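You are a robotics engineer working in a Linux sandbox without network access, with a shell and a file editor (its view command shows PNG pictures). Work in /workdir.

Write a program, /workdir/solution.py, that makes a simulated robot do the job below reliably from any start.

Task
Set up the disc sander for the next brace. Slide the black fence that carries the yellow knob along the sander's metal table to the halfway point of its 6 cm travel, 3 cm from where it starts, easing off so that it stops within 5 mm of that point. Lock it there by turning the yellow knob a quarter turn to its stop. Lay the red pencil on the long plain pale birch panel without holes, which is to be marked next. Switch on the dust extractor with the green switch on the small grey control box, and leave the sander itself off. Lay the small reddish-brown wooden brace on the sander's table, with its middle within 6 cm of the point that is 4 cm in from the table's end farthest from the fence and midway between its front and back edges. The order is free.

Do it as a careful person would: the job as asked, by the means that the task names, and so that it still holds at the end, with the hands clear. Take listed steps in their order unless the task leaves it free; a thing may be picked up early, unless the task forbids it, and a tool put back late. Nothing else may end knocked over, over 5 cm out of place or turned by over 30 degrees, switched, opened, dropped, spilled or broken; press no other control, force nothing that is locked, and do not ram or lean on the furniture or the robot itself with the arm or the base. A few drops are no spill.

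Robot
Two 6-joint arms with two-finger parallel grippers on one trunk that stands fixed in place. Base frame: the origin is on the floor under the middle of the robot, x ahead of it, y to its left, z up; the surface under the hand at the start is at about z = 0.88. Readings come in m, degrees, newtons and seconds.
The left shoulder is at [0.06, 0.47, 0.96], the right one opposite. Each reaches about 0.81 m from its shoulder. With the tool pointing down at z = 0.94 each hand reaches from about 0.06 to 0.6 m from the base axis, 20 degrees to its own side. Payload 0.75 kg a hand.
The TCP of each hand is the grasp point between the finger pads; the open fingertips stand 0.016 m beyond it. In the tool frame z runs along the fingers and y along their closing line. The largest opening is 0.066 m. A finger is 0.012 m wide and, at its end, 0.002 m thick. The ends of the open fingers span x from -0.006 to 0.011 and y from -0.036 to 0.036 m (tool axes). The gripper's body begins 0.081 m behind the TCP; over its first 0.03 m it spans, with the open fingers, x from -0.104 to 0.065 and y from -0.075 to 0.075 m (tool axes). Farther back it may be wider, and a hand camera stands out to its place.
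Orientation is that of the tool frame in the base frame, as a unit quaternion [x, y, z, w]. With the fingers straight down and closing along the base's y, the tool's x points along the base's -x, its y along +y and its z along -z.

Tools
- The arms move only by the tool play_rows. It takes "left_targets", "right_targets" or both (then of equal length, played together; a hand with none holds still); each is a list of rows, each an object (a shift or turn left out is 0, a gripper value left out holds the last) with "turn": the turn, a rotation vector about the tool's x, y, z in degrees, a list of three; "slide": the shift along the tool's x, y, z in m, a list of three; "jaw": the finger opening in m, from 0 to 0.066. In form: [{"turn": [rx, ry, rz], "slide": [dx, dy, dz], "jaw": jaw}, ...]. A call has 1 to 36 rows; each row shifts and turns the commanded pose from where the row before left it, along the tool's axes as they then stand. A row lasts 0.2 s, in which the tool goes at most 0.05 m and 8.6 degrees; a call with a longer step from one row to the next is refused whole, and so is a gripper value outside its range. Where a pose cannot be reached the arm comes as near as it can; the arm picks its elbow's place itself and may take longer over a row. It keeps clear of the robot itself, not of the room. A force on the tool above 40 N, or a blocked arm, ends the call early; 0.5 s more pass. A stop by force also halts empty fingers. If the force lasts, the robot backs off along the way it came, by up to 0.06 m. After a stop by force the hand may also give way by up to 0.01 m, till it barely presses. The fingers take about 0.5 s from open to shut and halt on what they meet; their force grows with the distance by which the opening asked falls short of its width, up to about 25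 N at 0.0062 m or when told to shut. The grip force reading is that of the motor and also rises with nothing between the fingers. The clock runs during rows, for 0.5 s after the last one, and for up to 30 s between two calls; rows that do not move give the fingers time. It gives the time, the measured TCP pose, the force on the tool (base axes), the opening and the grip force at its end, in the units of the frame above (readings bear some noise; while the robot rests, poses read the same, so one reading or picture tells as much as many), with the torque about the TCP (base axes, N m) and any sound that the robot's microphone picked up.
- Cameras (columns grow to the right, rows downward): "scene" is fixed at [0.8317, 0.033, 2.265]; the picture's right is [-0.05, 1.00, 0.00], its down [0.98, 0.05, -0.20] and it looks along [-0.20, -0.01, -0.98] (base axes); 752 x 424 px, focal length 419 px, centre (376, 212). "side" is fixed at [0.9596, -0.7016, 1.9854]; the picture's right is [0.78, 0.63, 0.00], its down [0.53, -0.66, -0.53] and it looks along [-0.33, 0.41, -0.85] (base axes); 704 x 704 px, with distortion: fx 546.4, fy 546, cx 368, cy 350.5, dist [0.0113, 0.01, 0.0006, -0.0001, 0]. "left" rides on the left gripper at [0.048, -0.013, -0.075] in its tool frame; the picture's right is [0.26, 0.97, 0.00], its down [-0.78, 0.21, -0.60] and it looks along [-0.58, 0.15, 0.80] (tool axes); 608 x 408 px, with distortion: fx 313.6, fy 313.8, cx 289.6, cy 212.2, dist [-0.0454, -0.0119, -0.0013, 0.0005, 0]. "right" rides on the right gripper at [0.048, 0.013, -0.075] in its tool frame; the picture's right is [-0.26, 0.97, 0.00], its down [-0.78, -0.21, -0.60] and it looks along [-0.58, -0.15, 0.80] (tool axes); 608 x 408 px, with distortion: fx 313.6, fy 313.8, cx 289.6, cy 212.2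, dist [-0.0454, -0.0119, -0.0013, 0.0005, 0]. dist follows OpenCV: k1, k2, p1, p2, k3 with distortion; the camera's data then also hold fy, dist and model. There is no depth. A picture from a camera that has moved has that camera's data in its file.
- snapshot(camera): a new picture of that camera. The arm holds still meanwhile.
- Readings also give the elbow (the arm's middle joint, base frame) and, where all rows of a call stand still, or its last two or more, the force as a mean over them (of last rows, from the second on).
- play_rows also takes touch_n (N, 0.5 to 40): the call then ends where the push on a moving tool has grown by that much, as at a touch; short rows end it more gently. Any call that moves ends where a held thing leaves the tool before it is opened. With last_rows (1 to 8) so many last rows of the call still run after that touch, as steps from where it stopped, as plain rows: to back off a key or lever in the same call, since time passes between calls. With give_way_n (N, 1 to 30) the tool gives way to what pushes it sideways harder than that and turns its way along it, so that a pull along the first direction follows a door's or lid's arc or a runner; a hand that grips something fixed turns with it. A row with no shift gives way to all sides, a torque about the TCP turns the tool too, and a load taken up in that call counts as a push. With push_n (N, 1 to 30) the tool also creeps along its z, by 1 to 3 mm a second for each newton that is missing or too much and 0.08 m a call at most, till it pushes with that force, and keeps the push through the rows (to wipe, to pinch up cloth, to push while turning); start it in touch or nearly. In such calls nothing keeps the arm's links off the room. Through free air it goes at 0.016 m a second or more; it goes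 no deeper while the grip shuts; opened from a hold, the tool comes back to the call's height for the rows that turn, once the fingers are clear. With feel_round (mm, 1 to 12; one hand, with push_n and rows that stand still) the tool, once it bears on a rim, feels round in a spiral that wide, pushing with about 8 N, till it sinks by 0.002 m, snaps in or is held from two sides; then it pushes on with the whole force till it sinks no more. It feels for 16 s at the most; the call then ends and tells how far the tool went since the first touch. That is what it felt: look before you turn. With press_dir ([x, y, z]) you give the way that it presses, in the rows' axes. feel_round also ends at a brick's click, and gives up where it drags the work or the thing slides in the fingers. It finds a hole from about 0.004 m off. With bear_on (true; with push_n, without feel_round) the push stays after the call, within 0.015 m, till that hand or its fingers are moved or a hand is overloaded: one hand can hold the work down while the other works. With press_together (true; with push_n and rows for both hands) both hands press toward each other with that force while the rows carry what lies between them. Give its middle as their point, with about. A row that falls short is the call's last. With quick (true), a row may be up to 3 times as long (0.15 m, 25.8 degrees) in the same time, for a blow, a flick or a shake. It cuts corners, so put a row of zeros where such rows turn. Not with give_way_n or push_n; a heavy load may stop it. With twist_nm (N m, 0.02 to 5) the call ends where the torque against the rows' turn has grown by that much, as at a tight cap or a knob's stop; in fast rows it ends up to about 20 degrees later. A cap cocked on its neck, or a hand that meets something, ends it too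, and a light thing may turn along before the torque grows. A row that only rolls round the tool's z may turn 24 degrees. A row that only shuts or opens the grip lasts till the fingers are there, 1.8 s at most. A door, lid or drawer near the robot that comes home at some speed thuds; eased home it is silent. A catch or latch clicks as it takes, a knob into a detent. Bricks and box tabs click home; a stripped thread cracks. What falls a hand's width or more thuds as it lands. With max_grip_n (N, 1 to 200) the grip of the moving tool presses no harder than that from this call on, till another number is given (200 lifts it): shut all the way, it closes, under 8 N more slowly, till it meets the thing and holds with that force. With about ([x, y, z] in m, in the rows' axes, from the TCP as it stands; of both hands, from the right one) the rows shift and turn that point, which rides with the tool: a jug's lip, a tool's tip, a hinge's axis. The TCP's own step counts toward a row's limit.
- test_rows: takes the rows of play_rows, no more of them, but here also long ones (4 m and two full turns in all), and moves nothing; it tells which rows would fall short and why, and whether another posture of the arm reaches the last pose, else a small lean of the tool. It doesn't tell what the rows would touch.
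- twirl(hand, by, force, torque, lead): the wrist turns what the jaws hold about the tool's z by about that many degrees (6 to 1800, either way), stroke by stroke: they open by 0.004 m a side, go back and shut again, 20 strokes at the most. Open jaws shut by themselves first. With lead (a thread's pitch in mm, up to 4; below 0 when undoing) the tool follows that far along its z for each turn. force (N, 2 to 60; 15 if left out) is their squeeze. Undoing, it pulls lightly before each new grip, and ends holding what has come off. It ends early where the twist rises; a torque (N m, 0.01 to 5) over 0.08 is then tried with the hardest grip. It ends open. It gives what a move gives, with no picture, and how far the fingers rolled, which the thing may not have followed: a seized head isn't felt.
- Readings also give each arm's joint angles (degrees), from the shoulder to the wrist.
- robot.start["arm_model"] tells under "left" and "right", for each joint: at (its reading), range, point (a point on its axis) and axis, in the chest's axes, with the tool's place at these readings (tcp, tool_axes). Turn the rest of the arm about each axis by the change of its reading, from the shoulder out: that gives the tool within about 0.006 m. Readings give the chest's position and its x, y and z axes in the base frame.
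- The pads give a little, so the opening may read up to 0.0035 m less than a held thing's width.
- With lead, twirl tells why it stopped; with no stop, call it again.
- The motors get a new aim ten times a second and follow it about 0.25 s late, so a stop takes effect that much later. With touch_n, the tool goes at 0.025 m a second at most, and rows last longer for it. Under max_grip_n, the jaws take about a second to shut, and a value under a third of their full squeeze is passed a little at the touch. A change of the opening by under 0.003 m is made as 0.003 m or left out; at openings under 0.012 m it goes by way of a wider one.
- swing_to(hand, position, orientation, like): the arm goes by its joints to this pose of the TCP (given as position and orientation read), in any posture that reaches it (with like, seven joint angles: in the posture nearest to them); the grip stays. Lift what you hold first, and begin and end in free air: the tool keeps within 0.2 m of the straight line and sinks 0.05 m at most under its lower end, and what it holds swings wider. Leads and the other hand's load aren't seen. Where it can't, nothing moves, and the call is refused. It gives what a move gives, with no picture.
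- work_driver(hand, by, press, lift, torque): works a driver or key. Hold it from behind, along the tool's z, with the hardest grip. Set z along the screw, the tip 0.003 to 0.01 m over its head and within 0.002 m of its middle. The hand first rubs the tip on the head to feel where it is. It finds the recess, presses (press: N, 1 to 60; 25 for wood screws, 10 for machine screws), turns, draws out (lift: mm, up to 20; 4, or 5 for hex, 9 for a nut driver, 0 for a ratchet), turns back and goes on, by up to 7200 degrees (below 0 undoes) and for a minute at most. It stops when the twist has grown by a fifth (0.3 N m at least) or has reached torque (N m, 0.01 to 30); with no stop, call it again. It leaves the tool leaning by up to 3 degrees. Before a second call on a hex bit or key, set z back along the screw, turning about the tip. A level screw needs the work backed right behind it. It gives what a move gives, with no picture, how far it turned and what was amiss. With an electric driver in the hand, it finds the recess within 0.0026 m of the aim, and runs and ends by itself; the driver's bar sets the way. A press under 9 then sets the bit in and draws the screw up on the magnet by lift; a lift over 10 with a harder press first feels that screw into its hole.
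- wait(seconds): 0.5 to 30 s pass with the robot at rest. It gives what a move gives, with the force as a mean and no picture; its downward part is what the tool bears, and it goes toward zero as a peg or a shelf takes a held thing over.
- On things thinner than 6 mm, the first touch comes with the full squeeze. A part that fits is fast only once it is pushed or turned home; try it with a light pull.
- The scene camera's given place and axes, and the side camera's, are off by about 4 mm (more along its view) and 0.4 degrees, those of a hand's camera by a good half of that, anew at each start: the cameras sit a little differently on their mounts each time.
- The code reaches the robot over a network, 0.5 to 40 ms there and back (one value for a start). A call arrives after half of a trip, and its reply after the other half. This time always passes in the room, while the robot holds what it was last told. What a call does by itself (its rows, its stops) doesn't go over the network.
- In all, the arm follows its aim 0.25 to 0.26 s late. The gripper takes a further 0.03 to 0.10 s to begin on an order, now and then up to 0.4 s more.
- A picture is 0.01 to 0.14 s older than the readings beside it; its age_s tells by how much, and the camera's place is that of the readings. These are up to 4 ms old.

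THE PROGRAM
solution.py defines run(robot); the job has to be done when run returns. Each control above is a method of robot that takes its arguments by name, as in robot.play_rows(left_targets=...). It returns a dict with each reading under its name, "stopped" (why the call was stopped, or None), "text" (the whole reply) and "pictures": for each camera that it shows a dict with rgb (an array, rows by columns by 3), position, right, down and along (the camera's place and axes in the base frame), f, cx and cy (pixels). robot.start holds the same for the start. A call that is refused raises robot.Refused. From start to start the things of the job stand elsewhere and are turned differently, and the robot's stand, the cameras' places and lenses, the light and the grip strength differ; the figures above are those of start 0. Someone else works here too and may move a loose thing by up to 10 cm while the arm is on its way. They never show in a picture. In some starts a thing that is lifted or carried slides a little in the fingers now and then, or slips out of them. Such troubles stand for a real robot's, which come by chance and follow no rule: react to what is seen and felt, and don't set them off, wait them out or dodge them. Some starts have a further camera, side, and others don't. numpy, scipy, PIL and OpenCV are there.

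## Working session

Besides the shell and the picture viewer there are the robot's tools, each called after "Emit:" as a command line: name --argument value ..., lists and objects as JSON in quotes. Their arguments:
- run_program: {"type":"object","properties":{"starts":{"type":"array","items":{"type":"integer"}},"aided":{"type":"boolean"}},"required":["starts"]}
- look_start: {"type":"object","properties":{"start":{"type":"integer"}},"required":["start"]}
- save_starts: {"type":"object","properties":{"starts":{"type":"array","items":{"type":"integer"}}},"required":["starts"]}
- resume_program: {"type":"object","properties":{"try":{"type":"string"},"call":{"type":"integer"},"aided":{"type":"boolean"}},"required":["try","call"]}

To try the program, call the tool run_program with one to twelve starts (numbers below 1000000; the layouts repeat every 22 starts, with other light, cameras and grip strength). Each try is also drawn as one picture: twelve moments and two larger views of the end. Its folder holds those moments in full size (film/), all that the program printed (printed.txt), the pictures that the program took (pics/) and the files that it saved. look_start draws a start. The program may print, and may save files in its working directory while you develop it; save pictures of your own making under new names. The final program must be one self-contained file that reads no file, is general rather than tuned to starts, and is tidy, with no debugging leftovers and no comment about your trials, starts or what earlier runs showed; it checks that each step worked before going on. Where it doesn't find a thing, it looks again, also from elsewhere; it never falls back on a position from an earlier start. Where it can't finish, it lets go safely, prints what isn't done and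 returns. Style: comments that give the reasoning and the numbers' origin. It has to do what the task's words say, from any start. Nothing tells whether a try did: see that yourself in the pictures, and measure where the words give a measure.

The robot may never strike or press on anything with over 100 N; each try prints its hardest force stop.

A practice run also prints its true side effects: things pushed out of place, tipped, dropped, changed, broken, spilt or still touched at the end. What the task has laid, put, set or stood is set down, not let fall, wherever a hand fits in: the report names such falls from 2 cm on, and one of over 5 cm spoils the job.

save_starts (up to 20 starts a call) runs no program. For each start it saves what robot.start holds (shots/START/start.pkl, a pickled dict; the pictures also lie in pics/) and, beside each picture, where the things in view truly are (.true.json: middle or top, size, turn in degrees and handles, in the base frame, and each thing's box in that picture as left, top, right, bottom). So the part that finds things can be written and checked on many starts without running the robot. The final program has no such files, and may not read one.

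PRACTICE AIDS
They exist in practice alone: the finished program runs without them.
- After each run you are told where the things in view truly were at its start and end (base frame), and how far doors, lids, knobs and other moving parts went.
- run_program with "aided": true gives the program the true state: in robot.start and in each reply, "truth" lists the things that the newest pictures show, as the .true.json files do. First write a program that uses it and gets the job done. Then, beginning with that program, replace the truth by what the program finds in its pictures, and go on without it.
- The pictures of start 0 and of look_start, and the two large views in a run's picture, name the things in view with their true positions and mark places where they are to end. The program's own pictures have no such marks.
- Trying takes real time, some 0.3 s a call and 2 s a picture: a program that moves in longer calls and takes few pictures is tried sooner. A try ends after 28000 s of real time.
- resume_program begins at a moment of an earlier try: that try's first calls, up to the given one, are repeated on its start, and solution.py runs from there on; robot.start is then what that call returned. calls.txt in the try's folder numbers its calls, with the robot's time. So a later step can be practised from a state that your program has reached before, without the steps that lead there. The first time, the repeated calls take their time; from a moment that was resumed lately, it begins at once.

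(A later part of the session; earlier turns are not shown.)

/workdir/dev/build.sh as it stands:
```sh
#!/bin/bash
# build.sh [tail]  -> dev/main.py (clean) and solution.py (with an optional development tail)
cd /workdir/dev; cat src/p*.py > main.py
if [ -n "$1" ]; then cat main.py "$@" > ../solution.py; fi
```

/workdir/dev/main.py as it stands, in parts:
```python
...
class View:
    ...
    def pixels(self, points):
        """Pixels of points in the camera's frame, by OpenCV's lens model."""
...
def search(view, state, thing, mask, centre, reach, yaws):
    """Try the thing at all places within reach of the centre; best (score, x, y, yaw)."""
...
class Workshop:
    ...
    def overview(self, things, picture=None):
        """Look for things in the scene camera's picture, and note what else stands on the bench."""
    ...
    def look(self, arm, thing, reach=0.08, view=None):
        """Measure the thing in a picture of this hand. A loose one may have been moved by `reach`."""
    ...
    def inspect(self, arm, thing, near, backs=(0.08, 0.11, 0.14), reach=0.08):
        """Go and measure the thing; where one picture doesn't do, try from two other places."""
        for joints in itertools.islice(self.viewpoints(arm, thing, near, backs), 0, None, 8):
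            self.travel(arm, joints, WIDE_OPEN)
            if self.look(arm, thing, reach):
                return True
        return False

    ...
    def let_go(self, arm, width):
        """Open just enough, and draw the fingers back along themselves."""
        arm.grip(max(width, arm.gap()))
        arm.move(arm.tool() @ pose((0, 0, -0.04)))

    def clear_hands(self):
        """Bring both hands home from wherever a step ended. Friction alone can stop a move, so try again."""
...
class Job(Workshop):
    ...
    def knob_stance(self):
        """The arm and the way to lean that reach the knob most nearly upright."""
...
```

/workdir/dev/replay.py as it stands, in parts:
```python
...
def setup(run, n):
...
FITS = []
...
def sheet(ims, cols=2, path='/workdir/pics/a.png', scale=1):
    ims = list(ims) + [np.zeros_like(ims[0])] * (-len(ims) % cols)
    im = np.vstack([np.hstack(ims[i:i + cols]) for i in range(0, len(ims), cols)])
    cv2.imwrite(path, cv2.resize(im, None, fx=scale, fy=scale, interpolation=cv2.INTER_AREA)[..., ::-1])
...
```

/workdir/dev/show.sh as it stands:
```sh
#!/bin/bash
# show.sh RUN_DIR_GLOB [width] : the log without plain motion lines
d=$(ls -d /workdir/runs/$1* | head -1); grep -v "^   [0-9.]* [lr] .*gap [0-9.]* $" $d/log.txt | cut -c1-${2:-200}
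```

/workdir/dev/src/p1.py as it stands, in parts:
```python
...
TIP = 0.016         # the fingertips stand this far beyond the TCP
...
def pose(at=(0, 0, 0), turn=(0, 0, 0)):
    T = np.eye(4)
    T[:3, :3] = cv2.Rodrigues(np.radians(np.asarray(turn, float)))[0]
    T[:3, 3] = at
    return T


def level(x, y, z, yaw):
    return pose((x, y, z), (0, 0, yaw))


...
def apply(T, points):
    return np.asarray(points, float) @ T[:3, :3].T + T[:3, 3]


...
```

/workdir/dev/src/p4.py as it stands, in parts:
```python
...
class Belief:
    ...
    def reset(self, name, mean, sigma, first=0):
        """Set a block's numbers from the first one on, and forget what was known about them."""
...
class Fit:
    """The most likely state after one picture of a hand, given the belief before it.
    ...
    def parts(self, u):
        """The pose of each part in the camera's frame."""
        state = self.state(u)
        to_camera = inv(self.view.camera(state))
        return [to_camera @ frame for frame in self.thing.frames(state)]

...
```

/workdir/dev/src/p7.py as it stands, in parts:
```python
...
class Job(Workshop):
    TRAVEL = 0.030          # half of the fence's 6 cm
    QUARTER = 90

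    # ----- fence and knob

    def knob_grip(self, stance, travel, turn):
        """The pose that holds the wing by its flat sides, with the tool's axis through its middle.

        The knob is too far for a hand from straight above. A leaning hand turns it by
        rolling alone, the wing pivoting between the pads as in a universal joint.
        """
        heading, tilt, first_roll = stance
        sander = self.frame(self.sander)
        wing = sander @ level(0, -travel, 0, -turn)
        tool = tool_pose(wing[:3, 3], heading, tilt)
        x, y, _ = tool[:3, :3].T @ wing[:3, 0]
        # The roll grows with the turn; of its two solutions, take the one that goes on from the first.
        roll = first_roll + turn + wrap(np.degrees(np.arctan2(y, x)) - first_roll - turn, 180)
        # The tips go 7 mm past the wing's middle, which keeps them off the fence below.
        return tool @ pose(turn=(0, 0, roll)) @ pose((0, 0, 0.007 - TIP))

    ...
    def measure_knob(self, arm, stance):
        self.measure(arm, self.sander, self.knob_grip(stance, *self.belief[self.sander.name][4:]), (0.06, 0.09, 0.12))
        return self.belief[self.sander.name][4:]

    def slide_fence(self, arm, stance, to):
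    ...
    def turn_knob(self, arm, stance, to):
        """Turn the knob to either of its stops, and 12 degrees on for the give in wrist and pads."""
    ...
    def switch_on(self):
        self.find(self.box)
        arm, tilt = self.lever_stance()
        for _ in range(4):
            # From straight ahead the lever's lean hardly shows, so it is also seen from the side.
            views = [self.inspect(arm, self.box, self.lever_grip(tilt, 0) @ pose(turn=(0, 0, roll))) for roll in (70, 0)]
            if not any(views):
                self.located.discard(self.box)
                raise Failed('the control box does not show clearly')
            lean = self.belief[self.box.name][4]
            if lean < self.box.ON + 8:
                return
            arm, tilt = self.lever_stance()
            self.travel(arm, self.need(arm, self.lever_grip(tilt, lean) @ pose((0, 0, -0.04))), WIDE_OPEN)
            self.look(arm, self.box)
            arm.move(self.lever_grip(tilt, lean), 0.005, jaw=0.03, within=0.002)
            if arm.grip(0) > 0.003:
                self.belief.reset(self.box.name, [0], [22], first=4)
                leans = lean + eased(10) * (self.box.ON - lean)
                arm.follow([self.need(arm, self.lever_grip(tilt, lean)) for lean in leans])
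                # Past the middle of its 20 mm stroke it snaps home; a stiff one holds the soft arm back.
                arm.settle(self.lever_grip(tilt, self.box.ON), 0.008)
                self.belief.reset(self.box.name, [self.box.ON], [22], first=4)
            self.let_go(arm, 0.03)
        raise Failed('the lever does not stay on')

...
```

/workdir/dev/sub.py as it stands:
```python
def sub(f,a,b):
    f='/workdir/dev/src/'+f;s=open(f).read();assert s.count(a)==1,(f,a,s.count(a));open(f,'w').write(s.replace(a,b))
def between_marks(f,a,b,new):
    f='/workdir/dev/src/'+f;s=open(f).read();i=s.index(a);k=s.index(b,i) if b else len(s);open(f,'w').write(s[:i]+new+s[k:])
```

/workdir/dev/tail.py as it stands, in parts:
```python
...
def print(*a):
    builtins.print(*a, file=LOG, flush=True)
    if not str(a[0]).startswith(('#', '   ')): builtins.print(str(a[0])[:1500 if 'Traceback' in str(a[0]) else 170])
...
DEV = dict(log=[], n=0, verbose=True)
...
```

View /workdir/pics/a.png

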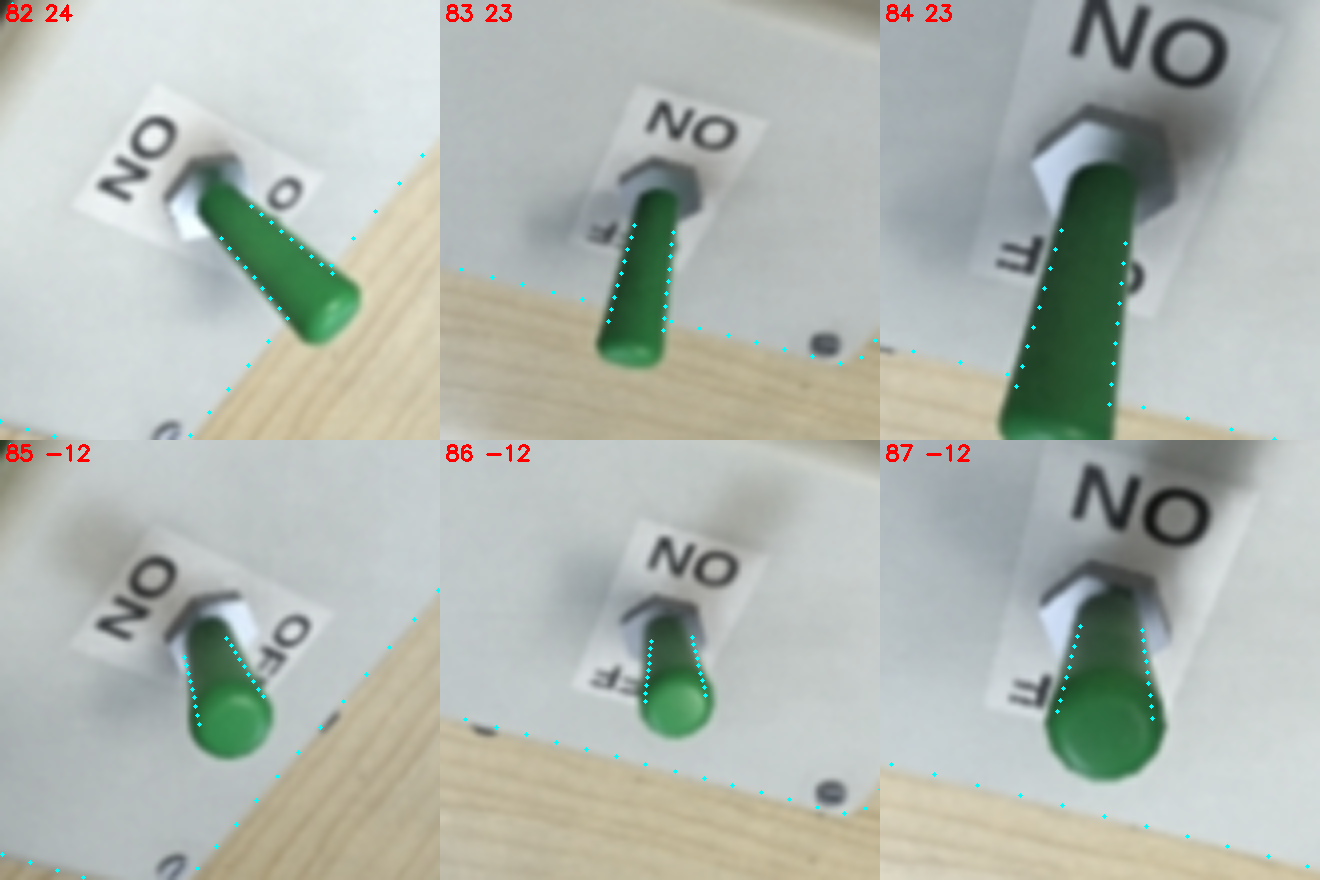

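```bash
cd /workdir/dev; cat > t_turns.py <<'EOF'
import re,sys,glob,numpy as np
np.set_printoptions(suppress=True,linewidth=200,precision=1)
def at(l): return np.array(re.search(r'at \[(.*?)\]',l).group(1).split(),float)
def gap(l): return float(re.search(r'gap ([\d.]+)',l).group(1))*1e3
def true(l): m=re.findall(r'true (-?[\d.]+)',l); return (float(m[0])*1e3,float(m[1])) if len(m)==2 else (np.nan,np.nan)
def est(l): m=re.findall(r'\[(.*?)\]',l); return np.array(m[2].split(),float),np.array(m[3].split(),float)
for d in [x for a in sys.argv[2:] for x in sorted(glob.glob(f'/workdir/runs/{a}*'))]:
    L=open(d+'/log.txt').read().split('\n');n=0;print(d)
    for i,l in enumerate(L):
        if re.search(r' (turn_knob<|move<slide_fence)',l) and n<int(sys.argv[1]):
            n+=1
            b=next(x for x in L[i::-1] if x.startswith('#'));a=next(x for x in L[i:] if x.startswith('#'))
            k=next(j for j in range(i,0,-1) if 'grip<take' in L[j]);g=L[k];p=L[k-1]
            o=next(x for x in L[i:] if 'grip<let' in x or 'grip<leave' in x or x.startswith('#'))
            kn=est(b)[0]-(0,est(b)[1][1],0)
            print(l.split()[1],'turn ' if 'turn_knob' in l else 'slide','pre',at(p)-kn,'grip',at(g)-at(p),'move',at(l)-at(g),'open',at(o)-at(l) if 'at [' in o else '',f'gap {gap(g):.0f} {gap(l):.0f}', 'true %.1f %.0f'%true(b),'-> %.1f %.0f'%true(a),'est',est(a)[1][1:])
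EOF
python t_turns.py 12 010
```

```text
/workdir/runs/010_start2
r slide pre [-4.6 -5.   7.2] grip [ 2.6 -2.3 -0.1] move [ -0.1 -30.4   0.1] open [-0.2 -0.1  1. ] gap 16 15 true 0.0 0 -> 30.4 0 est [29.8 -0.2]
r turn  pre [-3.3 -4.5  5.4] grip [ 0.9 -0.1  0.3] move [ 0.7 -7.2 -1.5] open [ 3.5 -1.6  1.6] gap 17 13 true 30.4 0 -> 25.6 83 est [24.5 85.9]
r turn  pre [-4.9 -2.7  8.1] grip [-2.6  0.  -2. ] move [-0.3 -1.5  2.5] open [ 2.8 -1.2 -6.8] gap 18 16 true 25.6 83 -> 26.4 -0 est [25.4 -1.9]
r slide pre [-2.9 -4.3  6. ] grip [0.4 0.1 0.3] move [ 0.1 -6.9  0. ] open [-1.8 -0.3  1.8] gap 16 16 true 26.4 -0 -> 29.5 0 est [28.6  0.1]
r slide pre [-4.  -4.4  7.9] grip [0.2 0.2 0.1] move [-0.2 -2.4  0.1] open [-0.7 -0.8  1.1] gap 16 16 true 29.5 0 -> 27.9 0 est [26.8 -1.2]
r slide pre [-4.2 -4.8  5.3] grip [-0.2 -0.1  0.1] move [-0.2 -2.4 -0.1] open [-0.1 -6.   2.3] gap 18 18 true 27.9 0 -> 31.5 0 est [30.5  0.1]
r turn  pre [-3.6 -4.2  7.1] grip [ 0.9 -0.1  0.6] move [-1.9 -0.8  2.2] open [ 0.3 -0.1 -0.2] gap 16 13 true 31.5 0 -> 24.2 90 est [23.1 93. ]
r turn  pre [-4.4 -3.4  7.9] grip [-2.8  0.7 -2. ] move [-0.4 -1.2  3.8] open [ 3.1 -1.5 -8.6] gap 18 13 true 24.2 90 -> 23.2 0 est [22.2 -1.2]
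r slide pre [-4.3 -4.5  9.1] grip [1.1 0.2 1.7] move [ 0.2 -9.7  0.1] open [-0.7 -0.2  1.7] gap 13 13 true 23.2 0 -> 28.0 0 est [27.2 -0. ]
r slide pre [-3.  -4.3  5.5] grip [-0.1 -0.7 -0.5] move [ 0.5 -4.9  0.6] open [-2.  -0.3  2. ] gap 18 17 true 28.0 0 -> 30.7 4 est [29.6  2. ]
r slide pre [-2.9 -4.3  5.9] grip [ 0.3 -0.1  0. ] move [ 0.2 -1.   0.2] open [-0.8  0.1  0. ] gap 17 17 true 30.7 4 -> 28.3 4 est [27.6  2.9]
r slide pre [-3.7 -4.7  5.7] grip [ 0.3  0.1 -0.1] move [ 0.1 -3.1  0.2] open [-1.  -0.8  0.8] gap 18 18 true 28.3 4 -> 28.0 4 est [27.4  3.3]
/workdir/runs/010_start3
r slide pre [-3.6 -4.   7.3] grip [ 2.9 -3.3 -0.3] move [  0.1 -26.9  -0.4] open [-0.6 -5.3  2.4] gap 14 14 true 0.0 0 -> 31.9 3 est [31.6  3. ]
r turn  pre [-2.8 -4.2  6.4] grip [ 0.2 -0.2  0.9] move [-1.1 -5.  -1.8] open [0.4 5.3 3.7] gap 16 12 true 31.9 3 -> 25.4 90 est [24.6 92.2]
r turn  pre [-3.5 -3.4  8.4] grip [-3.4  0.5 -2.4] move [-2.9  0.4 -1. ] open [ 2.7 -1.4 -6.2] gap 17 16 true 25.4 90 -> 24.9 0 est [23.9 -2.9]
r slide pre [-2.8 -3.8  6.8] grip [ 2.2 -0.6 -0.2] move [-0.1 -7.2  0.1] open [-1.2 -1.1  2.5] gap 14 14 true 24.9 0 -> 30.1 4 est [29.6  3.3]
r slide pre [-3.3 -4.5  5.6] grip [ 0.6 -0.1  0.7] move [ 0.3 -1.   0.4] open [-1.4 -0.8  1.5] gap 17 16 true 30.1 4 -> 28.8 9 est [27.7  8.1]
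r slide pre [-2.5 -4.3  5.9] grip [1.8 0.1 1.1] move [ 0.2 -1.8  0.1] open [-0.1 -0.3  0.7] gap 14 14 true 28.8 9 -> 26.8 10 est [25.8  9.8]
r slide pre [-3.2 -3.5  9. ] grip [ 1.2 -0.6  3. ] move [ 0.1 -4.5  0.6] open [-0.7 -0.4  1.7] gap 13 12 true 26.8 10 -> 25.0 10 est [23.9 10.9]
r slide pre [-3.9 -5.2  6.5] grip [ 3.5 -0.8  0.8] move [ 0.2 -5.5  0. ] open [-0.8 -5.2  2.6] gap 14 14 true 25.0 10 -> 32.5 13 est [31.7 14.1]
r turn  pre [-2.4 -3.8  7.3] grip [ 1.9 -0.7  1.3] move [-3.7 -4.3 -3.8] open [0.4 5.6 3.5] gap 14 12 true 32.5 13 -> 24.9 90 est [24.  91.8]
r turn  pre [-3.9 -2.8  8.2] grip [-3.3  0.2 -2.4] move [-4.   3.1 -1.2] open [ 4.8 -2.9 -4.7] gap 17 16 true 24.9 90 -> 22.9 -0 est [21.8 -2.8]
r slide pre [-3.7 -4.1  6.1] grip [0.5 0.1 0.5] move [ 0.4 -8.3  0.3] open [-0.8 -0.7  2.7] gap 16 15 true 22.9 -0 -> 27.7 5 est [27.2  4.8]
r slide pre [-3.6 -3.8  7.2] grip [0.1 0.3 0.3] move [-0.4 -1.9  0.2] open [ 0.7 -4.3  0.9] gap 17 16 true 27.7 5 -> 28.8 4 est [27.8  2.1]
/workdir/runs/010_start7
r slide pre [-3.8 -3.9  8.4] grip [ 3.  -2.  -0.5] move [  0.1 -29.6   0.4] open [-0.7 -0.4 -0.6] gap 14 14 true 0.0 0 -> 29.7 0 est [28.7 -0. ]
r turn  pre [-3.4 -3.3  6.3] grip [ 1.2 -0.4 -0.1] move [ 0.4 -7.8 -3.4] open [ 2.5 -0.7  0.8] gap 16 12 true 29.7 0 -> 25.2 85 est [23.7 87.9]
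r turn  pre [-4.9 -3.7  8.3] grip [-2.5 -0.2 -1.9] move [ 0.4 -1.2  5.4] open [  2.   -0.4 -10.2] gap 18 12 true 25.2 85 -> 27.1 -0 est [26.1 -1.1]
r slide pre [-3.5 -3.7  6.8] grip [ 0.9 -0.7  0.9] move [ 1.2 -5.6  1.3] open [-1.9  1.5  0.1] gap 15 14 true 27.1 -0 -> 31.3 0 est [30.3  0.3]
r slide pre [-3.3 -3.5  6.5] grip [0.3 0.1 0.4] move [0.4 0.  0.6] open [ 0.  -0.1  0.2] gap 16 15 true 31.3 0 -> 28.3 0 est [27.5 -1.4]
r slide pre [-3.2 -4.   6.1] grip [ 0.5 -0.2  0.3] move [ 1.3 -4.6  0.9] open [-0.1 -0.2  0.1] gap 16 14 true 28.3 0 -> 31.9 3 est [30.9  3.1]
r turn  pre [-3.8 -4.2  7.4] grip [ 0.4 -0.2  0.1] move [-2.3 -1.3  2.2] open [ 0.2 -0.1 -0.1] gap 17 13 true 31.9 3 -> 26.3 90 est [24.8 92. ]
r turn  pre [-4.3 -3.4  8.1] grip [-2.9  0.3 -2.3] move [ 0.  -1.5  5.1] open [ 1.7 -0.8 -9.9] gap 18 13 true 26.3 90 -> 26.7 0 est [25.9 -1.8]
r slide pre [-4.5 -3.4  6.5] grip [ 0.2 -0.2 -0.2] move [-0.3 -4.6  0.4] open [ 0.3 -0.5  0. ] gap 17 17 true 26.7 0 -> 28.5 0 est [27.8 -1.7]
r slide pre [-3.  -3.9  6.2] grip [ 2.4 -1.1  0.1] move [-0.2 -2.6 -0.1] open [-0.5 -0.6  0. ] gap 14 14 true 28.5 0 -> 31.4 4 est [30.5  2.4]
r turn  pre [-3.3 -4.   6.3] grip [ 0.5 -0.1  0.3] move [-0.8 -5.7 -1.4] open [1.4 2.7 0.6] gap 17 13 true 31.4 4 -> 26.1 90 est [24.6 91.9]
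r turn  pre [-3.8 -3.5  7.6] grip [-3.1  1.  -1.7] move [-1.7  0.9  3.8] open [ 2.7 -0.7 -8.6] gap 18 13 true 26.1 90 -> 24.1 -0 est [23.3 -1.7]
/workdir/runs/010_start9
r slide pre [-1.6 -2.1  9.9] grip [ 1.  -2.2 -1.7] move [ -0.3 -27.3   0.1] open [ 0.3 -1.3 -0.2] gap 13 12 true 0.0 0 -> 27.4 1 est [26.6  0.2]
r slide pre [-2.8 -1.4  8.2] grip [ 0.2  0.  -0.4] move [-0.1 -0.4 -0.1] open [ 0.7 -1.1  0.5] gap 12 12 true 27.4 1 -> 25.5 1 est [24.4  0.4]
r slide pre [-1.7 -2.8  9.1] grip [ 0.4  0.7 -0.8] move [-0.2 -2.5 -0.1] open [ 0.  -4.8 -0.1] gap 12 12 true 25.5 1 -> 31.7 2 est [30.4  1. ]
r turn  pre [-1.9 -1.4  8. ] grip [ 0.  -0.1 -1.3] move [-1.   0.4 -0.3] open [0.  0.1 0. ] gap 13 14 true 31.7 2 -> 29.4 90 est [28.5 91. ]
```

```bash
cd /workdir/dev; python - <<'EOF'
from replay import *
ims=[]
for run,n in (('010_start2',4),('010_start2',7),('010_start2',8),('010_start2',10),('009',4),('009',11)):
    job, arm, thing, view, e = setup(run, n); FITS.clear()
    job.look(arm, thing, e['reach'], view); f=max(FITS,key=Fit.quality)
    c=view.pixels(apply(f.parts(f.u)[2],(0,0,-.008))).astype(int); r=55 if n!=11 else 44
    im=np.pad((255*(np.asarray(e['pic']['rgb'])/255.)**.6).astype(np.uint8),((r,r),(r,r),(0,0)))[c[1]:c[1]+2*r,c[0]:c[0]+2*r]; k=220/r; im=cv2.resize(im,(440,440),interpolation=cv2.INTER_CUBIC)
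    for p,h in zip(f.pixels,f.hits): cv2.circle(im,tuple(map(int,(p-c+r+.5)*k)),1,(0,255,255) if h>.5 else (255,0,255),-1)
    ims.append(im); print(job.knob_stance()[1], (apply(inv(f.parts(f.u)[2]),(0,0,0))*1e3).round())
sheet(ims,3)
EOF
```

```text
(np.float64(47.576765951333456), 42, np.float64(-132.20750822154827)) [-18. -81.  99.]
(np.float64(47.5687395257703), 42, np.float64(-132.55228673862752)) [108. -97.  60.]
(np.float64(47.565423783055145), 42, np.float64(-132.63030887501705)) [ 97. -61.  59.]
(np.float64(47.56178817745396), 42, np.float64(-132.6240277382321)) [-17. -82.  94.]
(np.float64(-44.567459340544936), 38, np.float64(-44.16808343588653)) [-100.   33.   75.]
(np.float64(-44.5494473204206), 38, np.float64(-44.337976542626635)) [ 196. -187.   68.]
```

View /workdir/pics/a.png

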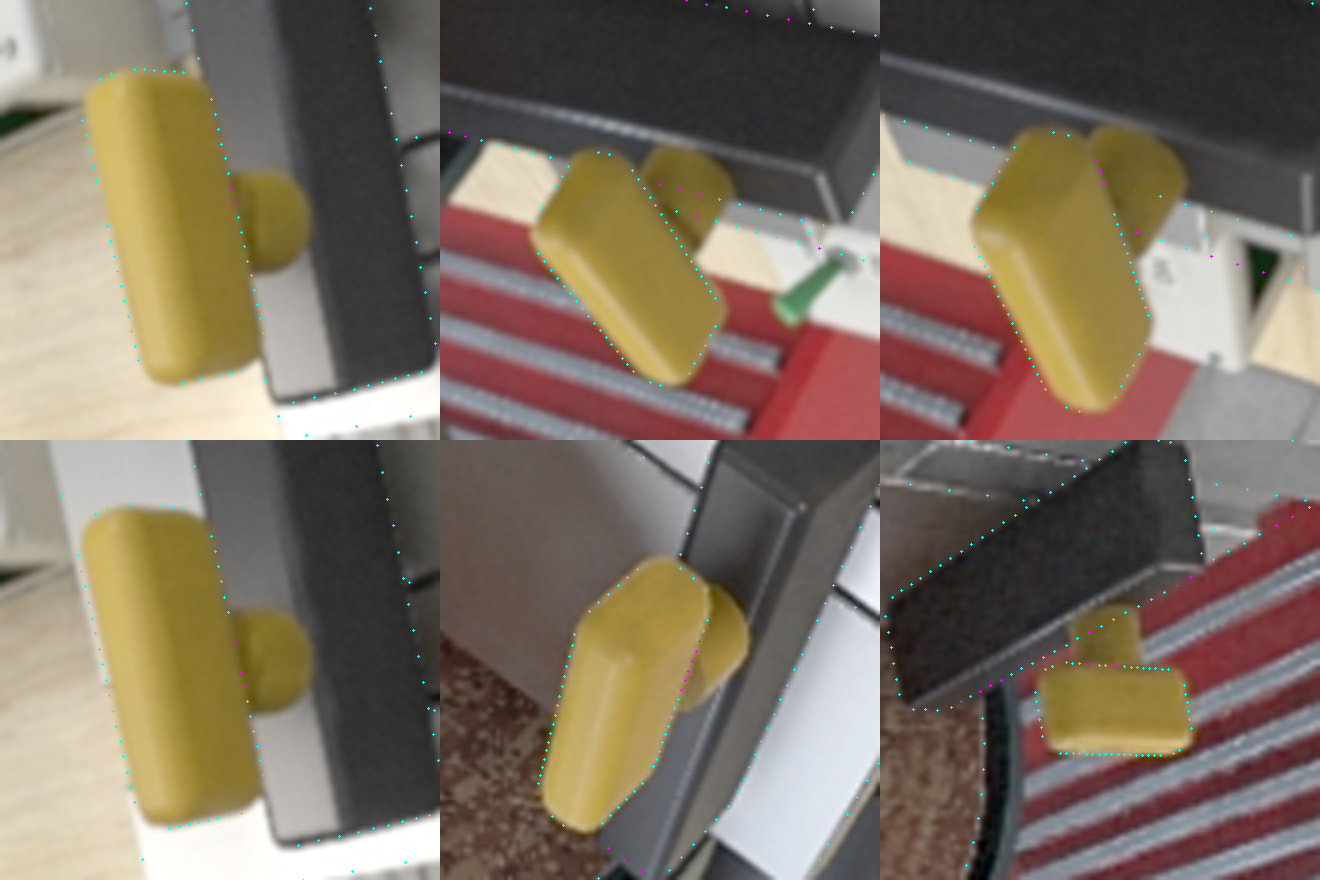

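```bash
cd /workdir/dev; python - <<'EOF'
from sub import *
sub('p7.py',"""        wing = sander @ level(0, -travel, 0, -turn)
""","""        wing = sander @ level(0, -travel, -self.DROP, -turn)
""")
sub('p7.py',"pose((0, 0, 0.007 - TIP))","pose((0, 0, self.DEPTH - TIP))")
sub('p7.py',"    QUARTER = 90\n","    QUARTER = 90\n    DROP, DEPTH = 0.0, 0.007\n")
sub('p7.py',"            if lean < self.box.ON + 8:\n","            if lean < 0:        # it rests only at its two stops\n")
sub('p7.py',"                self.belief.reset(self.box.name, [self.box.ON], [22], first=4)\n","")
EOF
cat > exp_knob.py <<'EOF'

def _run(robot):
    job = Job(robot); job.overview(job.things, robot.start['pictures']['scene'])
    arm, stance = job.knob_stance()
    for turn, backs in ((45, (0.15, 0.18, 0.12)), (90, (0.09, 0.12))):
        job.inspect(arm, job.sander, job.knob_grip(stance, 0, turn), backs)
    arm, stance = job.knob_stance(); print(arm.name, np.array(stance))
    def true(): return np.array([next(t['now'] for t in DEV['truth'] if t['name'] == n) for n in ('sander fence', 'fence lock')]) * (1000, 1)
    job.measure_knob(arm, stance)
    for drop, depth in ((4, 4), (3, 2.5), (2, 1), (5, 2.5), (0, 3)):
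        job.DROP, job.DEPTH = drop / 1e3, depth / 1e3; out = []
        for _ in range(2):
            try:
                if job.belief['sander'][5] > 20: job.turn_knob(arm, stance, 0); job.measure_knob(arm, stance)
                job.slide_fence(arm, stance, 0.030); job.measure_knob(arm, stance); a = true()
                job.turn_knob(arm, stance, 90); job.measure_knob(arm, stance); b = true()
                job.turn_knob(arm, stance, 0); job.measure_knob(arm, stance); c = true()
                out.append(f'slid {a[0]:.1f} lock {b[0]-a[0]:+.1f} {b[1]:.0f} undo {c[0]-b[0]:+.1f} {c[1]:.0f}')
            except Failed as e:
                out.append(str(e)[22:80]); job.let_go(arm, .024); job.measure_knob(arm, stance)
        print(drop, depth, out) if False else print(f'{drop} {depth} {out}')
    job.clear_hands()
EOF
./build.sh tail.py exp_knob.py
```

```text
(no output)
```

Emit:
run_program --starts '[2,0]' --aided true

```text
start 2: the program ran to its end; ended at 591 s after 431 calls; force stops 0; side effects: none; picture: runs/011_start2/film.png
truly, at the start (base frame, m): sander fence middle [0.496, -0.002, 1.072], slid to 0.0 (shut 0.0, open 0.06); fence lock middle [0.483, -0.001, 1.098], turned to 0.0 degrees (shut 0.0, open 90.0); pencil middle [0.37, -0.371, 0.884], turned -102.0 degrees; birch back panel middle [0.816, -0.395, 0.884], turned -1.0 degrees; extractor switch middle [0.607, 0.22, 0.957], turned to -22.0 degrees (shut -22.0, open 22.0); hardwood brace middle [0.432, -0.346, 0.895], turned 100.0 degrees; sander table top [0.493, -0.115, 1.062], turned -90.0 degrees; tape measure middle [0.3, -0.55, 0.913], turned -90.0 degrees
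truly, at the end (base frame, m): sander fence middle [0.496, -0.019, 1.072], slid to 0.017 (shut 0.0, open 0.06); fence lock middle [0.483, -0.018, 1.098], turned to 0.0 degrees (shut 0.0, open 90.0); pencil middle [0.37, -0.371, 0.884], turned -102.0 degrees; birch back panel middle [0.816, -0.395, 0.884], turned -1.0 degrees; extractor switch middle [0.607, 0.22, 0.957], turned to -22.0 degrees (shut -22.0, open 22.0); hardwood brace middle [0.432, -0.346, 0.895], turned 100.0 degrees; sander table top [0.492, -0.115, 1.062], turned -90.0 degrees; tape measure middle [0.3, -0.55, 0.913], turned -90.0 degrees
truly, parts that move: sander fence slides from 0 (shut) to 60 (open) mm: 0 at the start, 0 to 34.3 on the way, 17 at the end; fence lock turns from 0 (shut) to 90 (open) degrees: 0 at the start, 0 to 90 on the way, 0 at the end; extractor switch turns from -22 (shut) to 22 (open) degrees: -22 at the start, -22 to -22 on the way, -22 at the end; sander switch turns from -22 (shut) to 22 (open) degrees: -22 at the start, -22 to -22 on the way, -22 at the end; sanding disc turns from 0 (shut) to 360 (open) degrees: -0 at the start, -0 to -0 on the way, -0 at the end
right
4 4 ['slid 28.6 lock -4.1 90 undo -0.3 -0', 'slid 26.8 lock -2.6 90 undo +1.7 0']
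3 2.5 ['slid 31.8 lock -3.6 86 undo -7.8 0', 'slid 27.0 lock -4.1 90 undo -5.2 0']
2 1 ['slid 28.5 lock -3.7 90 undo -5.3 0', 'slid 27.5 lock -0.5 90 undo -4.4 0']
5 2.5 ['slid 29.2 lock -2.2 90 undo -0.5 0', 'slid 31.1 lock -2.8 90 undo +6.0 -0']
0 3 ['slid 29.9 lock -2.1 90 undo -5.2 0', 'slid 26.8 lock -4.3 90 undo -5.5 0']

start 0: the program ran to its end; ended at 92 s after 60 calls; force stops 0; side effects: none; picture: runs/011_start0/film.png
truly, at the start (base frame, m): sander fence middle [0.496, 0.048, 1.072], slid to 0.0 (shut 0.0, open 0.06); fence lock middle [0.483, 0.049, 1.098], turned to 0.0 degrees (shut 0.0, open 90.0); pencil middle [0.369, -0.256, 0.884], turned -103.0 degrees; birch back panel middle [0.816, -0.345, 0.884], turned -1.0 degrees; extractor switch middle [0.607, 0.27, 0.957], turned to -22.0 degrees (shut -22.0, open 22.0); hardwood brace middle [0.45, -0.27, 0.895], turned -90.0 degrees; sander table top [0.493, -0.065, 1.062], turned -90.0 degrees; tape measure middle [0.3, -0.5, 0.913], turned -90.0 degrees
truly, at the end (base frame, m): sander fence middle [0.496, 0.012, 1.072], slid to 0.0363 (shut 0.0, open 0.06); fence lock middle [0.483, 0.013, 1.098], turned to 66.3 degrees (shut 0.0, open 90.0); pencil middle [0.369, -0.256, 0.884], turned -103.0 degrees; birch back panel middle [0.816, -0.345, 0.884], turned -1.0 degrees; extractor switch middle [0.607, 0.27, 0.957], turned to -22.0 degrees (shut -22.0, open 22.0); hardwood brace middle [0.45, -0.27, 0.895], turned -90.0 degrees; sander table top [0.493, -0.065, 1.062], turned -90.0 degrees; sanding disc middle [0.551, -0.03, 1.07], turned to -0.0 degrees (shut 0.0, open 360.0); tape measure middle [0.3, -0.5, 0.913], turned -90.0 degrees; sander switch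 middle [0.61, -0.03, 1.159], turned to -22.0 degrees (shut -22.0, open 22.0); disc sander middle [0.604, -0.032, 1.017], turned -90.0 degrees
truly, parts that move: sander fence slides from 0 (shut) to 60 (open) mm: 0 at the start, 0 to 36.3 on the way, 36.3 at the end; fence lock turns from 0 (shut) to 90 (open) degrees: 0 at the start, 0 to 86.4 on the way, 66.3 at the end; extractor switch turns from -22 (shut) to 22 (open) degrees: -22 at the start, -22 to -22 on the way, -22 at the end; sander switch turns from -22 (shut) to 22 (open) degrees: -22 at the start, -22 to -22 on the way, -22 at the end; sanding disc turns from 0 (shut) to 360 (open) degrees: -0 at the start, -0 to -0 on the way, -0 at the end
left
Traceback (most recent call last):
  File "solution.py", line 1559, in _run
    job.turn_knob(arm, stance, 0); job.measure_knob(arm, stance); c = true()
                                   ~~~~~~~~~~~~~~~~^^^^^^^^^^^^^
  File "solution.py", line 1224, in measure_knob
    self.measure(arm, self.sander, self.knob_grip(stance, *self.belief[self.sander.name][4:]), (0.06, 0.09, 0.12))
    ~~~~~~~~~~~~^^^^^^^^^^^^^^^^^^^^^^^^^^^^^^^^^^^^^^^^^^^^^^^^^^^^^^^^^^^^^^^^^^^^^^^^^^^^^^^^^^^^^^^^^^^^^^^^^^
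  File "solution.py", line 1067, in measure
    raise Failed(f'the {thing.name} does not show where it should be')
<run_path>.Failed: the sander does not show where it should be

During handling of the above exception, another exception occurred:

Traceback (most recent call last):
  File "solution.py", line 1540, in run
    try: _run(robot)
         ~~~~^^^^^^^
  File "solution.py", line 1562, in _run
    out.append(str(e)[22:80]); job.let_go(arm, .024); job.measure_knob(arm, stance)
                                                      ~~~~~~~~~~~~~~~~^^^^^^^^^^^^^
  File "solution.py", line 1224, in measure_knob
    self.measure(arm, self.sander, self.knob_grip(stance, *self.belief[self.sander.name][4:]), (0.06, 0.09, 0.12))
    ~~~~~~~~~~~~^^^^^^^^^^^^^^^^^^^^^^^^^^^^^^^^^^^^^^^^^^^^^^^^^^^^^^^^^^^^^^^^^^^^^^^^^^^^^^^^^^^^^^^^^^^^^^^^^^
  File "solution.py", line 1067, in measure
    raise Failed(f'the {thing.name} does not show where it should be')
<run_path>.Failed: the sander does
```

```bash
cd /workdir/dev; python t_turns.py 18 011; ./show.sh 011_start0 170 | head -14; grep -v '^#' ../runs/011_start0/log.txt | sed -n 5,40p | cut -c1-150
```

```text
/workdir/runs/011_start0
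l slide pre [-5.   4.4  4.6] grip [ 1.1 -0.5  0.3] move [  0.1 -26.9   0.7] open [-0.4 -5.  -1.8] gap 19 18 true 0.0 0 -> 32.4 0 est [31.9  0.8]
l turn  pre [-6.6  4.8  5.6] grip [0.  0.1 0.3] move [ 1.3  0.9 -0.7] open [ 0.1 -1.1  0.7] gap 16 16 true 32.4 0 -> 34.9 86 est [34.9 85.9]
l turn  pre [-6.4  4.6  7.8] grip [-0.4  0.9 -1.3] move [-6.6  1.4 -6.9] open [ 0.8 -2.2 -2.6] gap 16 17 true 34.9 86 -> 36.3 66 est [34.9  0. ]
/workdir/runs/011_start2
r slide pre [-4.5 -5.1  8.3] grip [ 2.3 -2.5 -0.4] move [ -0.2 -28.7   0. ] open [-0.8 -0.9 -0.1] gap 15 15 true 0.0 0 -> 28.6 0 est [27.9 -0.1]
r turn  pre [-5.2 -5.1  4.8] grip [ 0.1 -0.3  0.2] move [-0.2  0.3  2.4] open [ 0.6 -0.4  0.5] gap 18 15 true 28.6 0 -> 24.5 90 est [23.5 92.1]
r turn  pre [-4.6 -5.   7.5] grip [-1.9  0.5 -1.8] move [-2.   1.1  0.8] open [  1.    1.7 -12.8] gap 17 16 true 24.5 90 -> 24.2 -0 est [23.4  0. ]
r slide pre [-5.  -5.1  6. ] grip [ 0.3 -0.1 -0.1] move [ 0.  -5.2  0.4] open [-0.1 -0.2 -0.1] gap 18 18 true 24.2 -0 -> 26.8 0 est [26.2 -0.1]
r turn  pre [-6.  -4.7  4.4] grip [ 0.3 -0.4  0. ] move [0.1 1.1 5.1] open [ 0.1 -0.1 -0.2] gap 18 15 true 26.8 0 -> 24.2 90 est [23.1 92.2]
r turn  pre [-4.1 -5.7  7.5] grip [-2.2  0.8 -1.6] move [-0.6 -0.8  2. ] open [  0.    3.  -14.8] gap 17 16 true 24.2 90 -> 25.9 0 est [25.2 -0. ]
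r slide pre [-3.8 -7.1  4.8] grip [ 0.2 -0.2  0. ] move [ 0.5 -5.8  0.2] open [-0.5 -0.2  0. ] gap 18 17 true 25.9 0 -> 31.8 3 est [30.8  3.2]
r turn  pre [-4.3 -6.6 10.1] grip [0.8 0.1 0.7] move [-2.6 -1.2  8.2] open [ 1.1 -0.1 -2.6] gap 13 10 true 31.8 3 -> 28.2 86 est [26.9 87.9]
r turn  pre [-4.9 -7.4  7.5] grip [-1.4  1.4 -0.6] move [-1.8  5.6  6.1] open [-0.5  1.  -5.3] gap 16 11 true 28.2 86 -> 20.4 0 est [19.8 -0. ]
r slide pre [-4.8 -6.2  7.3] grip [ 0.5 -0.1  0.1] move [-0.4 -8.5  0.2] open [-1.8  0.5 -1. ] gap 16 16 true 20.4 0 -> 27.0 0 est [26.3  0. ]
r turn  pre [-6.5 -6.2  7.8] grip [ 0.   0.  -0.1] move [-1.   2.7 11.7] open [ 0.4  0.1 -7.9] gap 16 10 true 27.0 0 -> 22.9 90 est [21.9 92. ]
r turn  pre [-6.2 -7.3  7.6] grip [-0.4  1.4 -0.5] move [-0.9  5.3  6.4] open [ 3.  -1.9 -7.8] gap 16 10 true 22.9 90 -> 17.7 0 est [16.7 -1.2]
r slide pre [-6.3 -7.   8.8] grip [-0.2 -0.3  0. ] move [ -0.6 -12.3   2.1] open [-0.2 -0.3 -2.4] gap 15 13 true 17.7 0 -> 28.5 0 est [27.8 -0.2]
r turn  pre [-6.6 -6.7  9.6] grip [0.5 0.  0.2] move [-1.1  0.9  9.8] open [ 1.4  0.2 -5.1] gap 15 10 true 28.5 0 -> 24.8 90 est [23.8 93. ]
r turn  pre [-6.  -6.8  8.4] grip [-0.8  0.6 -1. ] move [-0.3  3.2  6.9] open [ 0.1  0.  -2.2] gap 16 10 true 24.8 90 -> 19.5 0 est [18.6 -1.2]
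r slide pre [-6.2 -7.4  9.5] grip [0.4 0.9 0. ] move [ -0.9 -10.3   2.2] open [-0.9  0.1 -1.2] gap 15 13 true 19.5 0 -> 27.5 0 est [26.8 -0.1]
r turn  pre [-5.6 -7.4  8.3] grip [-0.4 -0.8  0. ] move [-0.9  0.1 10.8] open [ 0.4 -0.2 -1.7] gap 16 10 true 27.5 0 -> 27.0 90 est [26.  93.2]
r turn  pre [-6.  -6.6  8.5] grip [-0.7  0.3 -0.5] move [-0.8  3.7  6.3] open [ 1.2 -1.2 -2.3] gap 15 10 true 27.0 90 -> 22.6 0 est [21.7 -2.1]
#1 l san ok q [0.79 0.79 0.79] sup [0.8  0.79 0.88] u 2.7 [ 488.    46.6 1100. ] [-1.   0.   0.9] d [18.7  7.7 -5.5]  true 0.0 true 0.0
#2 l san ok q [0.82 0.83 0.82] sup [0.84 0.81 0.89] u 0.9 [ 487.    48.3 1100.1] [-1.   0.   1.2] d [1.  0.2 0.8]  true 0.0 true 0.0
left [-44.65  40.   -43.68]
#3 l san ok q [0.82 0.82 0.82] sup [0.88 0.81 0.82] u 1.6 [ 487.4   48.6 1100. ] [-0.6 -0.1  0.8] d [-0.6  0.6 -0.5]  true 0.0 true 0.0
#4 l san ok q [0.83 0.83 0.83] sup [0.87 0.85 0.82] u 1.0 [ 487.3   48.9 1100. ] [-0.5 -0.2  0.7] d [-0.1  0.2 -0.2]  true 0.0 true 0.0
#5 l san ok q [0.69 0.69 0.69] sup [0.9  0.61 0.83] u 1.0 [ 487.5   48.7 1100. ] [-0.6 31.9  0.8] d [ 0.2 -2.4  0.6]  true 0.0324 true 0.0
#6 l san ok q [0.67 0.67 0.67] sup [0.86 0.59 0.8 ] u 0.6 [ 487.4   48.6 1100.1] [-0.7 31.8  0.8] d [ 0.2 -0.1 -0.2]  true 0.0324 true 0.0
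#7 l san ok q [0.81 0.81 0.81] sup [0.82 0.85 0.81] u 1.2 [ 487.3   48.6 1100. ] [-0.7 34.9 85.9] d [-2.4 -0.   1.7]  true 0.0349 true 86.4
#8 l san ok q [0.82 0.82 0.82] sup [0.81 0.86 0.84] u 0.9 [ 487.6   48.4 1100.1] [-0.7 34.9 85.9] d [-0.3  0.3 -0.2]  true 0.0349 true 86.4
#9 l san NO q [0.39 0.39 0.39] sup [0.88 0.61 0.22] u 1.1 [ 487.6   48.4 1100.1] [-0.7 34.9  0. ] d [0. 0. 0.]  true 0.0363 true 66.3
#10 l san NO q [0.39 0.39 0.38] sup [0.77 0.73 0.21] u 1.2 [ 487.6   48.4 1100.1] [-0.7 34.9  0. ] d [0. 0. 0.]  true 0.0363 true 66.3
#11 l san NO q [0.35 0.35 0.35] sup [0.81 0.64 0.17] u 0.8 [ 487.6   48.4 1100.1] [-0.7 34.9  0. ] d [0. 0. 0.]  true 0.0363 true 66.3
#12 l san NO q [0.4  0.4  0.4  0.39] sup [0.87 0.6  0.23] u 1.1 [ 487.6   48.4 1100.1] [-0.7 34.9  0. ] d [0. 0. 0.]  true 0.0363 true 66.3
#13 l san NO q [0.39 0.35 0.4  0.33] sup [0.8  0.71 0.23] u 1.1 [ 487.6   48.4 1100.1] [-0.7 34.9  0. ] d [0. 0. 0.]  true 0.0363 true 66.3
   19.9 l swing<travel n2 at [ 462.7   70.7 1136. ] lag [ 0.4  0.1 -0.8 -0.8  0.8  0.3] F [ 2. -2.  7.] gap 0.066 
   22.2 l move<take_knob n6 at [ 472.9   61.3 1115.3] lag [ 0.3  0.2  0.  -0.6  0.8  0.3] F [-15.  12.  -8.] gap 0.0279 
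   23.2 l settle<move n2 at [ 474.6   62.6 1118.5] lag [ 0.3  0.2  0.2 -0.6  0.3  0. ] F [-17.  14. -10.] gap 0.0279 
   25.1 l move<take_knob n7 at [ 481.7   55.  1103.2] lag [ 0.2  0.   0.1 -0.6  0.8  0.1] F [-10.  10.  -3.] gap 0.0279 
   26.1 l settle<move n2 at [ 482.3   53.5 1104.6] lag [ 0.2  0.2 -0.  -0.5  0.7  0.1] F [-11.   9.  -4.] gap 0.0279 
   27.1 l grip<take_knob n1 at [ 483.4   53.  1104.9] lag [ 0.1  0.2  0.  -0.5  0.3 -1.1] F [ 5. -5. 10.] gap 0.0186 
   31.0 l move<slide_fence n17 at [ 483.5   26.1 1105.6] lag [ 0.  -0.5  0.5 -1.  -0.  -1.3] F [-18.  20.  -2.] gap 0.018 
   31.9 l settle<move n2 at [ 483.3   23.4 1105.5] lag [ 0.2 -0.1 -0.5 -1.3  1.3 -1.6] F [-12.  14.  -0.] gap 0.0183 
   32.9 l grip<let_go n1 at [ 483.1   21.1 1103.8] lag [ 0.2  0.1 -0.4 -0.8  0.8 -0.5] F [-6.  4.  2.] gap 0.0245 
   34.4 l move<let_go n5 at [ 463.7   38.4 1134. ] lag [ 0.1  2.5 -0.7 -0.6  0.3  0.4] F [ 19. -18.  10.] gap 0.0242 
   35.9 l swing<travel n2 at [ 453.3   50.8 1149.5] lag [ 0.4  2.4 -0.7 -0.8  0.3  0.4] F [ 18. -18.  10.] gap 0.0657 
   37.5 l swing<travel n2 at [ 462.6   39.6 1133.5] lag [ 0.3  0.3 -0.3 -0.6  1.1  0. ] F [-15.  15. -11.] gap 0.0657 
   39.8 l move<take_knob n6 at [ 473.1   28.8 1115.8] lag [ 0.3  0.7 -1.1 -0.6  1.7  0.4] F [-17.  15.  -9.] gap 0.0279 
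   40.8 l settle<move n2 at [ 474.2   29.2 1116.1] lag [ 0.4  0.8 -0.7 -0.6  1.   0.3] F [-14.  13. -10.] gap 0.0279 
   41.8 l settle<move n2 at [ 474.9   29.4 1117. ] lag [ 0.3  0.7 -0.1 -0.5  0.3  0.3] F [ 5. -6.  6.] gap 0.0279 
   43.7 l move<take_knob n7 at [ 484.    23.3 1101.9] lag [ 0.1  0.3 -0.7 -0.6  0.7  0.3] F [ 1. -0.  5.] gap 0.0279 
   44.6 l settle<move n2 at [ 481.3   21.5 1102.8] lag [ 0.   0.3 -0.1 -0.6  0.3  0.1] F [-16.  17. -12.] gap 0.0279 
   45.6 l settle<move n2 at [ 480.8   21.6 1105.7] lag [ 0.2  0.5 -0.5 -0.6  0.8 -0.1] F [-18.  16. -12.] gap 0.0279 
   46.5 l grip<take_knob n1 at [ 480.8   21.7 1106. ] lag [ 0.2  0.5 -0.7 -0.7  1.1 -0.2] F [-18.  18.  -5.] gap 0.0161 
   53.2 l turn_knob<_run n31 at [ 482.1   22.6 1105.3] lag [ 0.   0.4 -0.4 -0.5  0.7  1.6] F [ 7. -6. 11.] gap 0.0164 
   54.5 l grip<let_go n1 at [ 482.2   21.5 1106. ] lag [ 0.1  0.5 -0.5 -0.6  0.5  0.6] F [ 2. -3.  7.] gap 0.0242 
   56.0 l move<let_go n5 at [ 463.7   36.5 1135.5] lag [ 0.3  2.9 -1.2 -0.9  0.2  0.4] F [ 19. -18.   9.] gap 0.0245 
   57.3 l swing<travel n3 at [ 460.6   73.6 1138.9] lag [ 0.6  2.4 -0.7 -1.1  0.6 -0.2] F [ 17. -17.  11.] gap 0.0654 
   59.1 l swing<travel n3 at [ 462.3   37.2 1132.7] lag [ 0.1  0.1 -0.  -0.4  0.4 -0.2] F [-16.  18. -13.] gap 0.0654 
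   61.3 l move<take_knob n5 at [ 472.7   26.1 1116.3] lag [ 0.4  0.5 -0.7 -0.9  1.4  0.3] F [-16.  16. -10.] gap 0.0276 
   62.2 l settle<move n2 at [ 474.9   25.5 1117.6] lag [ 0.4  0.6 -0.4 -0.7  0.5  0.1] F [-8.  7. -4.] gap 0.0276 
   64.2 l move<take_knob n7 at [ 481.8   17.7 1108.4] lag [ 0.2 -0.2 -0.  -0.3  0.1 -0.2] F [ 6. -6. 13.] gap 0.0273 
   65.1 l settle<move n2 at [ 481.6   17.7 1108. ] lag [ 0.3 -0.3 -0.6 -0.3 -0.4 -0.2] F [  9. -12.  16.] gap 0.0267 
   66.0 l settle<move n2 at [ 481.6   17.8 1108. ] lag [ 0.5 -0.4 -0.7 -0.6 -0.7  0.5] F [ 1. -4.  7.] gap 0.026 
   66.9 l settle<move n2 at [ 481.4   17.9 1107.9] lag [ 0.5 -0.5 -0.9 -0.4 -0.8  0.4] F [ 13. -16.  17.] gap 0.026 
   67.9 l settle<move n2 at [ 481.2   18.1 1107.9] lag [ 0.6 -0.5 -1.2 -0.4 -0.8  0.4] F [-2. -1.  6.] gap 0.0257 
   68.8 l grip<take_knob n1 at [ 480.8   19.  1106.6] lag [ 0.6 -0.6 -1.  -0.5 -0.6  0.3] F [-2. -1.  6.] gap 0.0164 
   75.4 l turn_knob<_run n30 at [ 474.2   20.4 1099.7] lag [ 1.  -0.5 -0.8 -0.7  1.5 -3.6] F [-5.  1. 17.] gap 0.017 
   76.3 l grip<let_go n1 at [ 475.    18.2 1097.1] lag [ 1.  -0.1 -0.9 -0.3  1.  -0.2] F [-13.  10.   1.] gap 0.026 
   77.9 l move<let_go n5 at [ 457.6   34.5 1127.3] lag [-0.   2.6 -0.8 -0.4  0.2  0.1] F [ 19. -20.   9.] gap 0.0239 
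   79.0 l swing<travel n3 at [ 453.5   43.4 1149.6] lag [ 0.3  2.6 -0.8 -0.3  0.6  0.2] F [ 18. -21.  14.] gap 0.0657 
```

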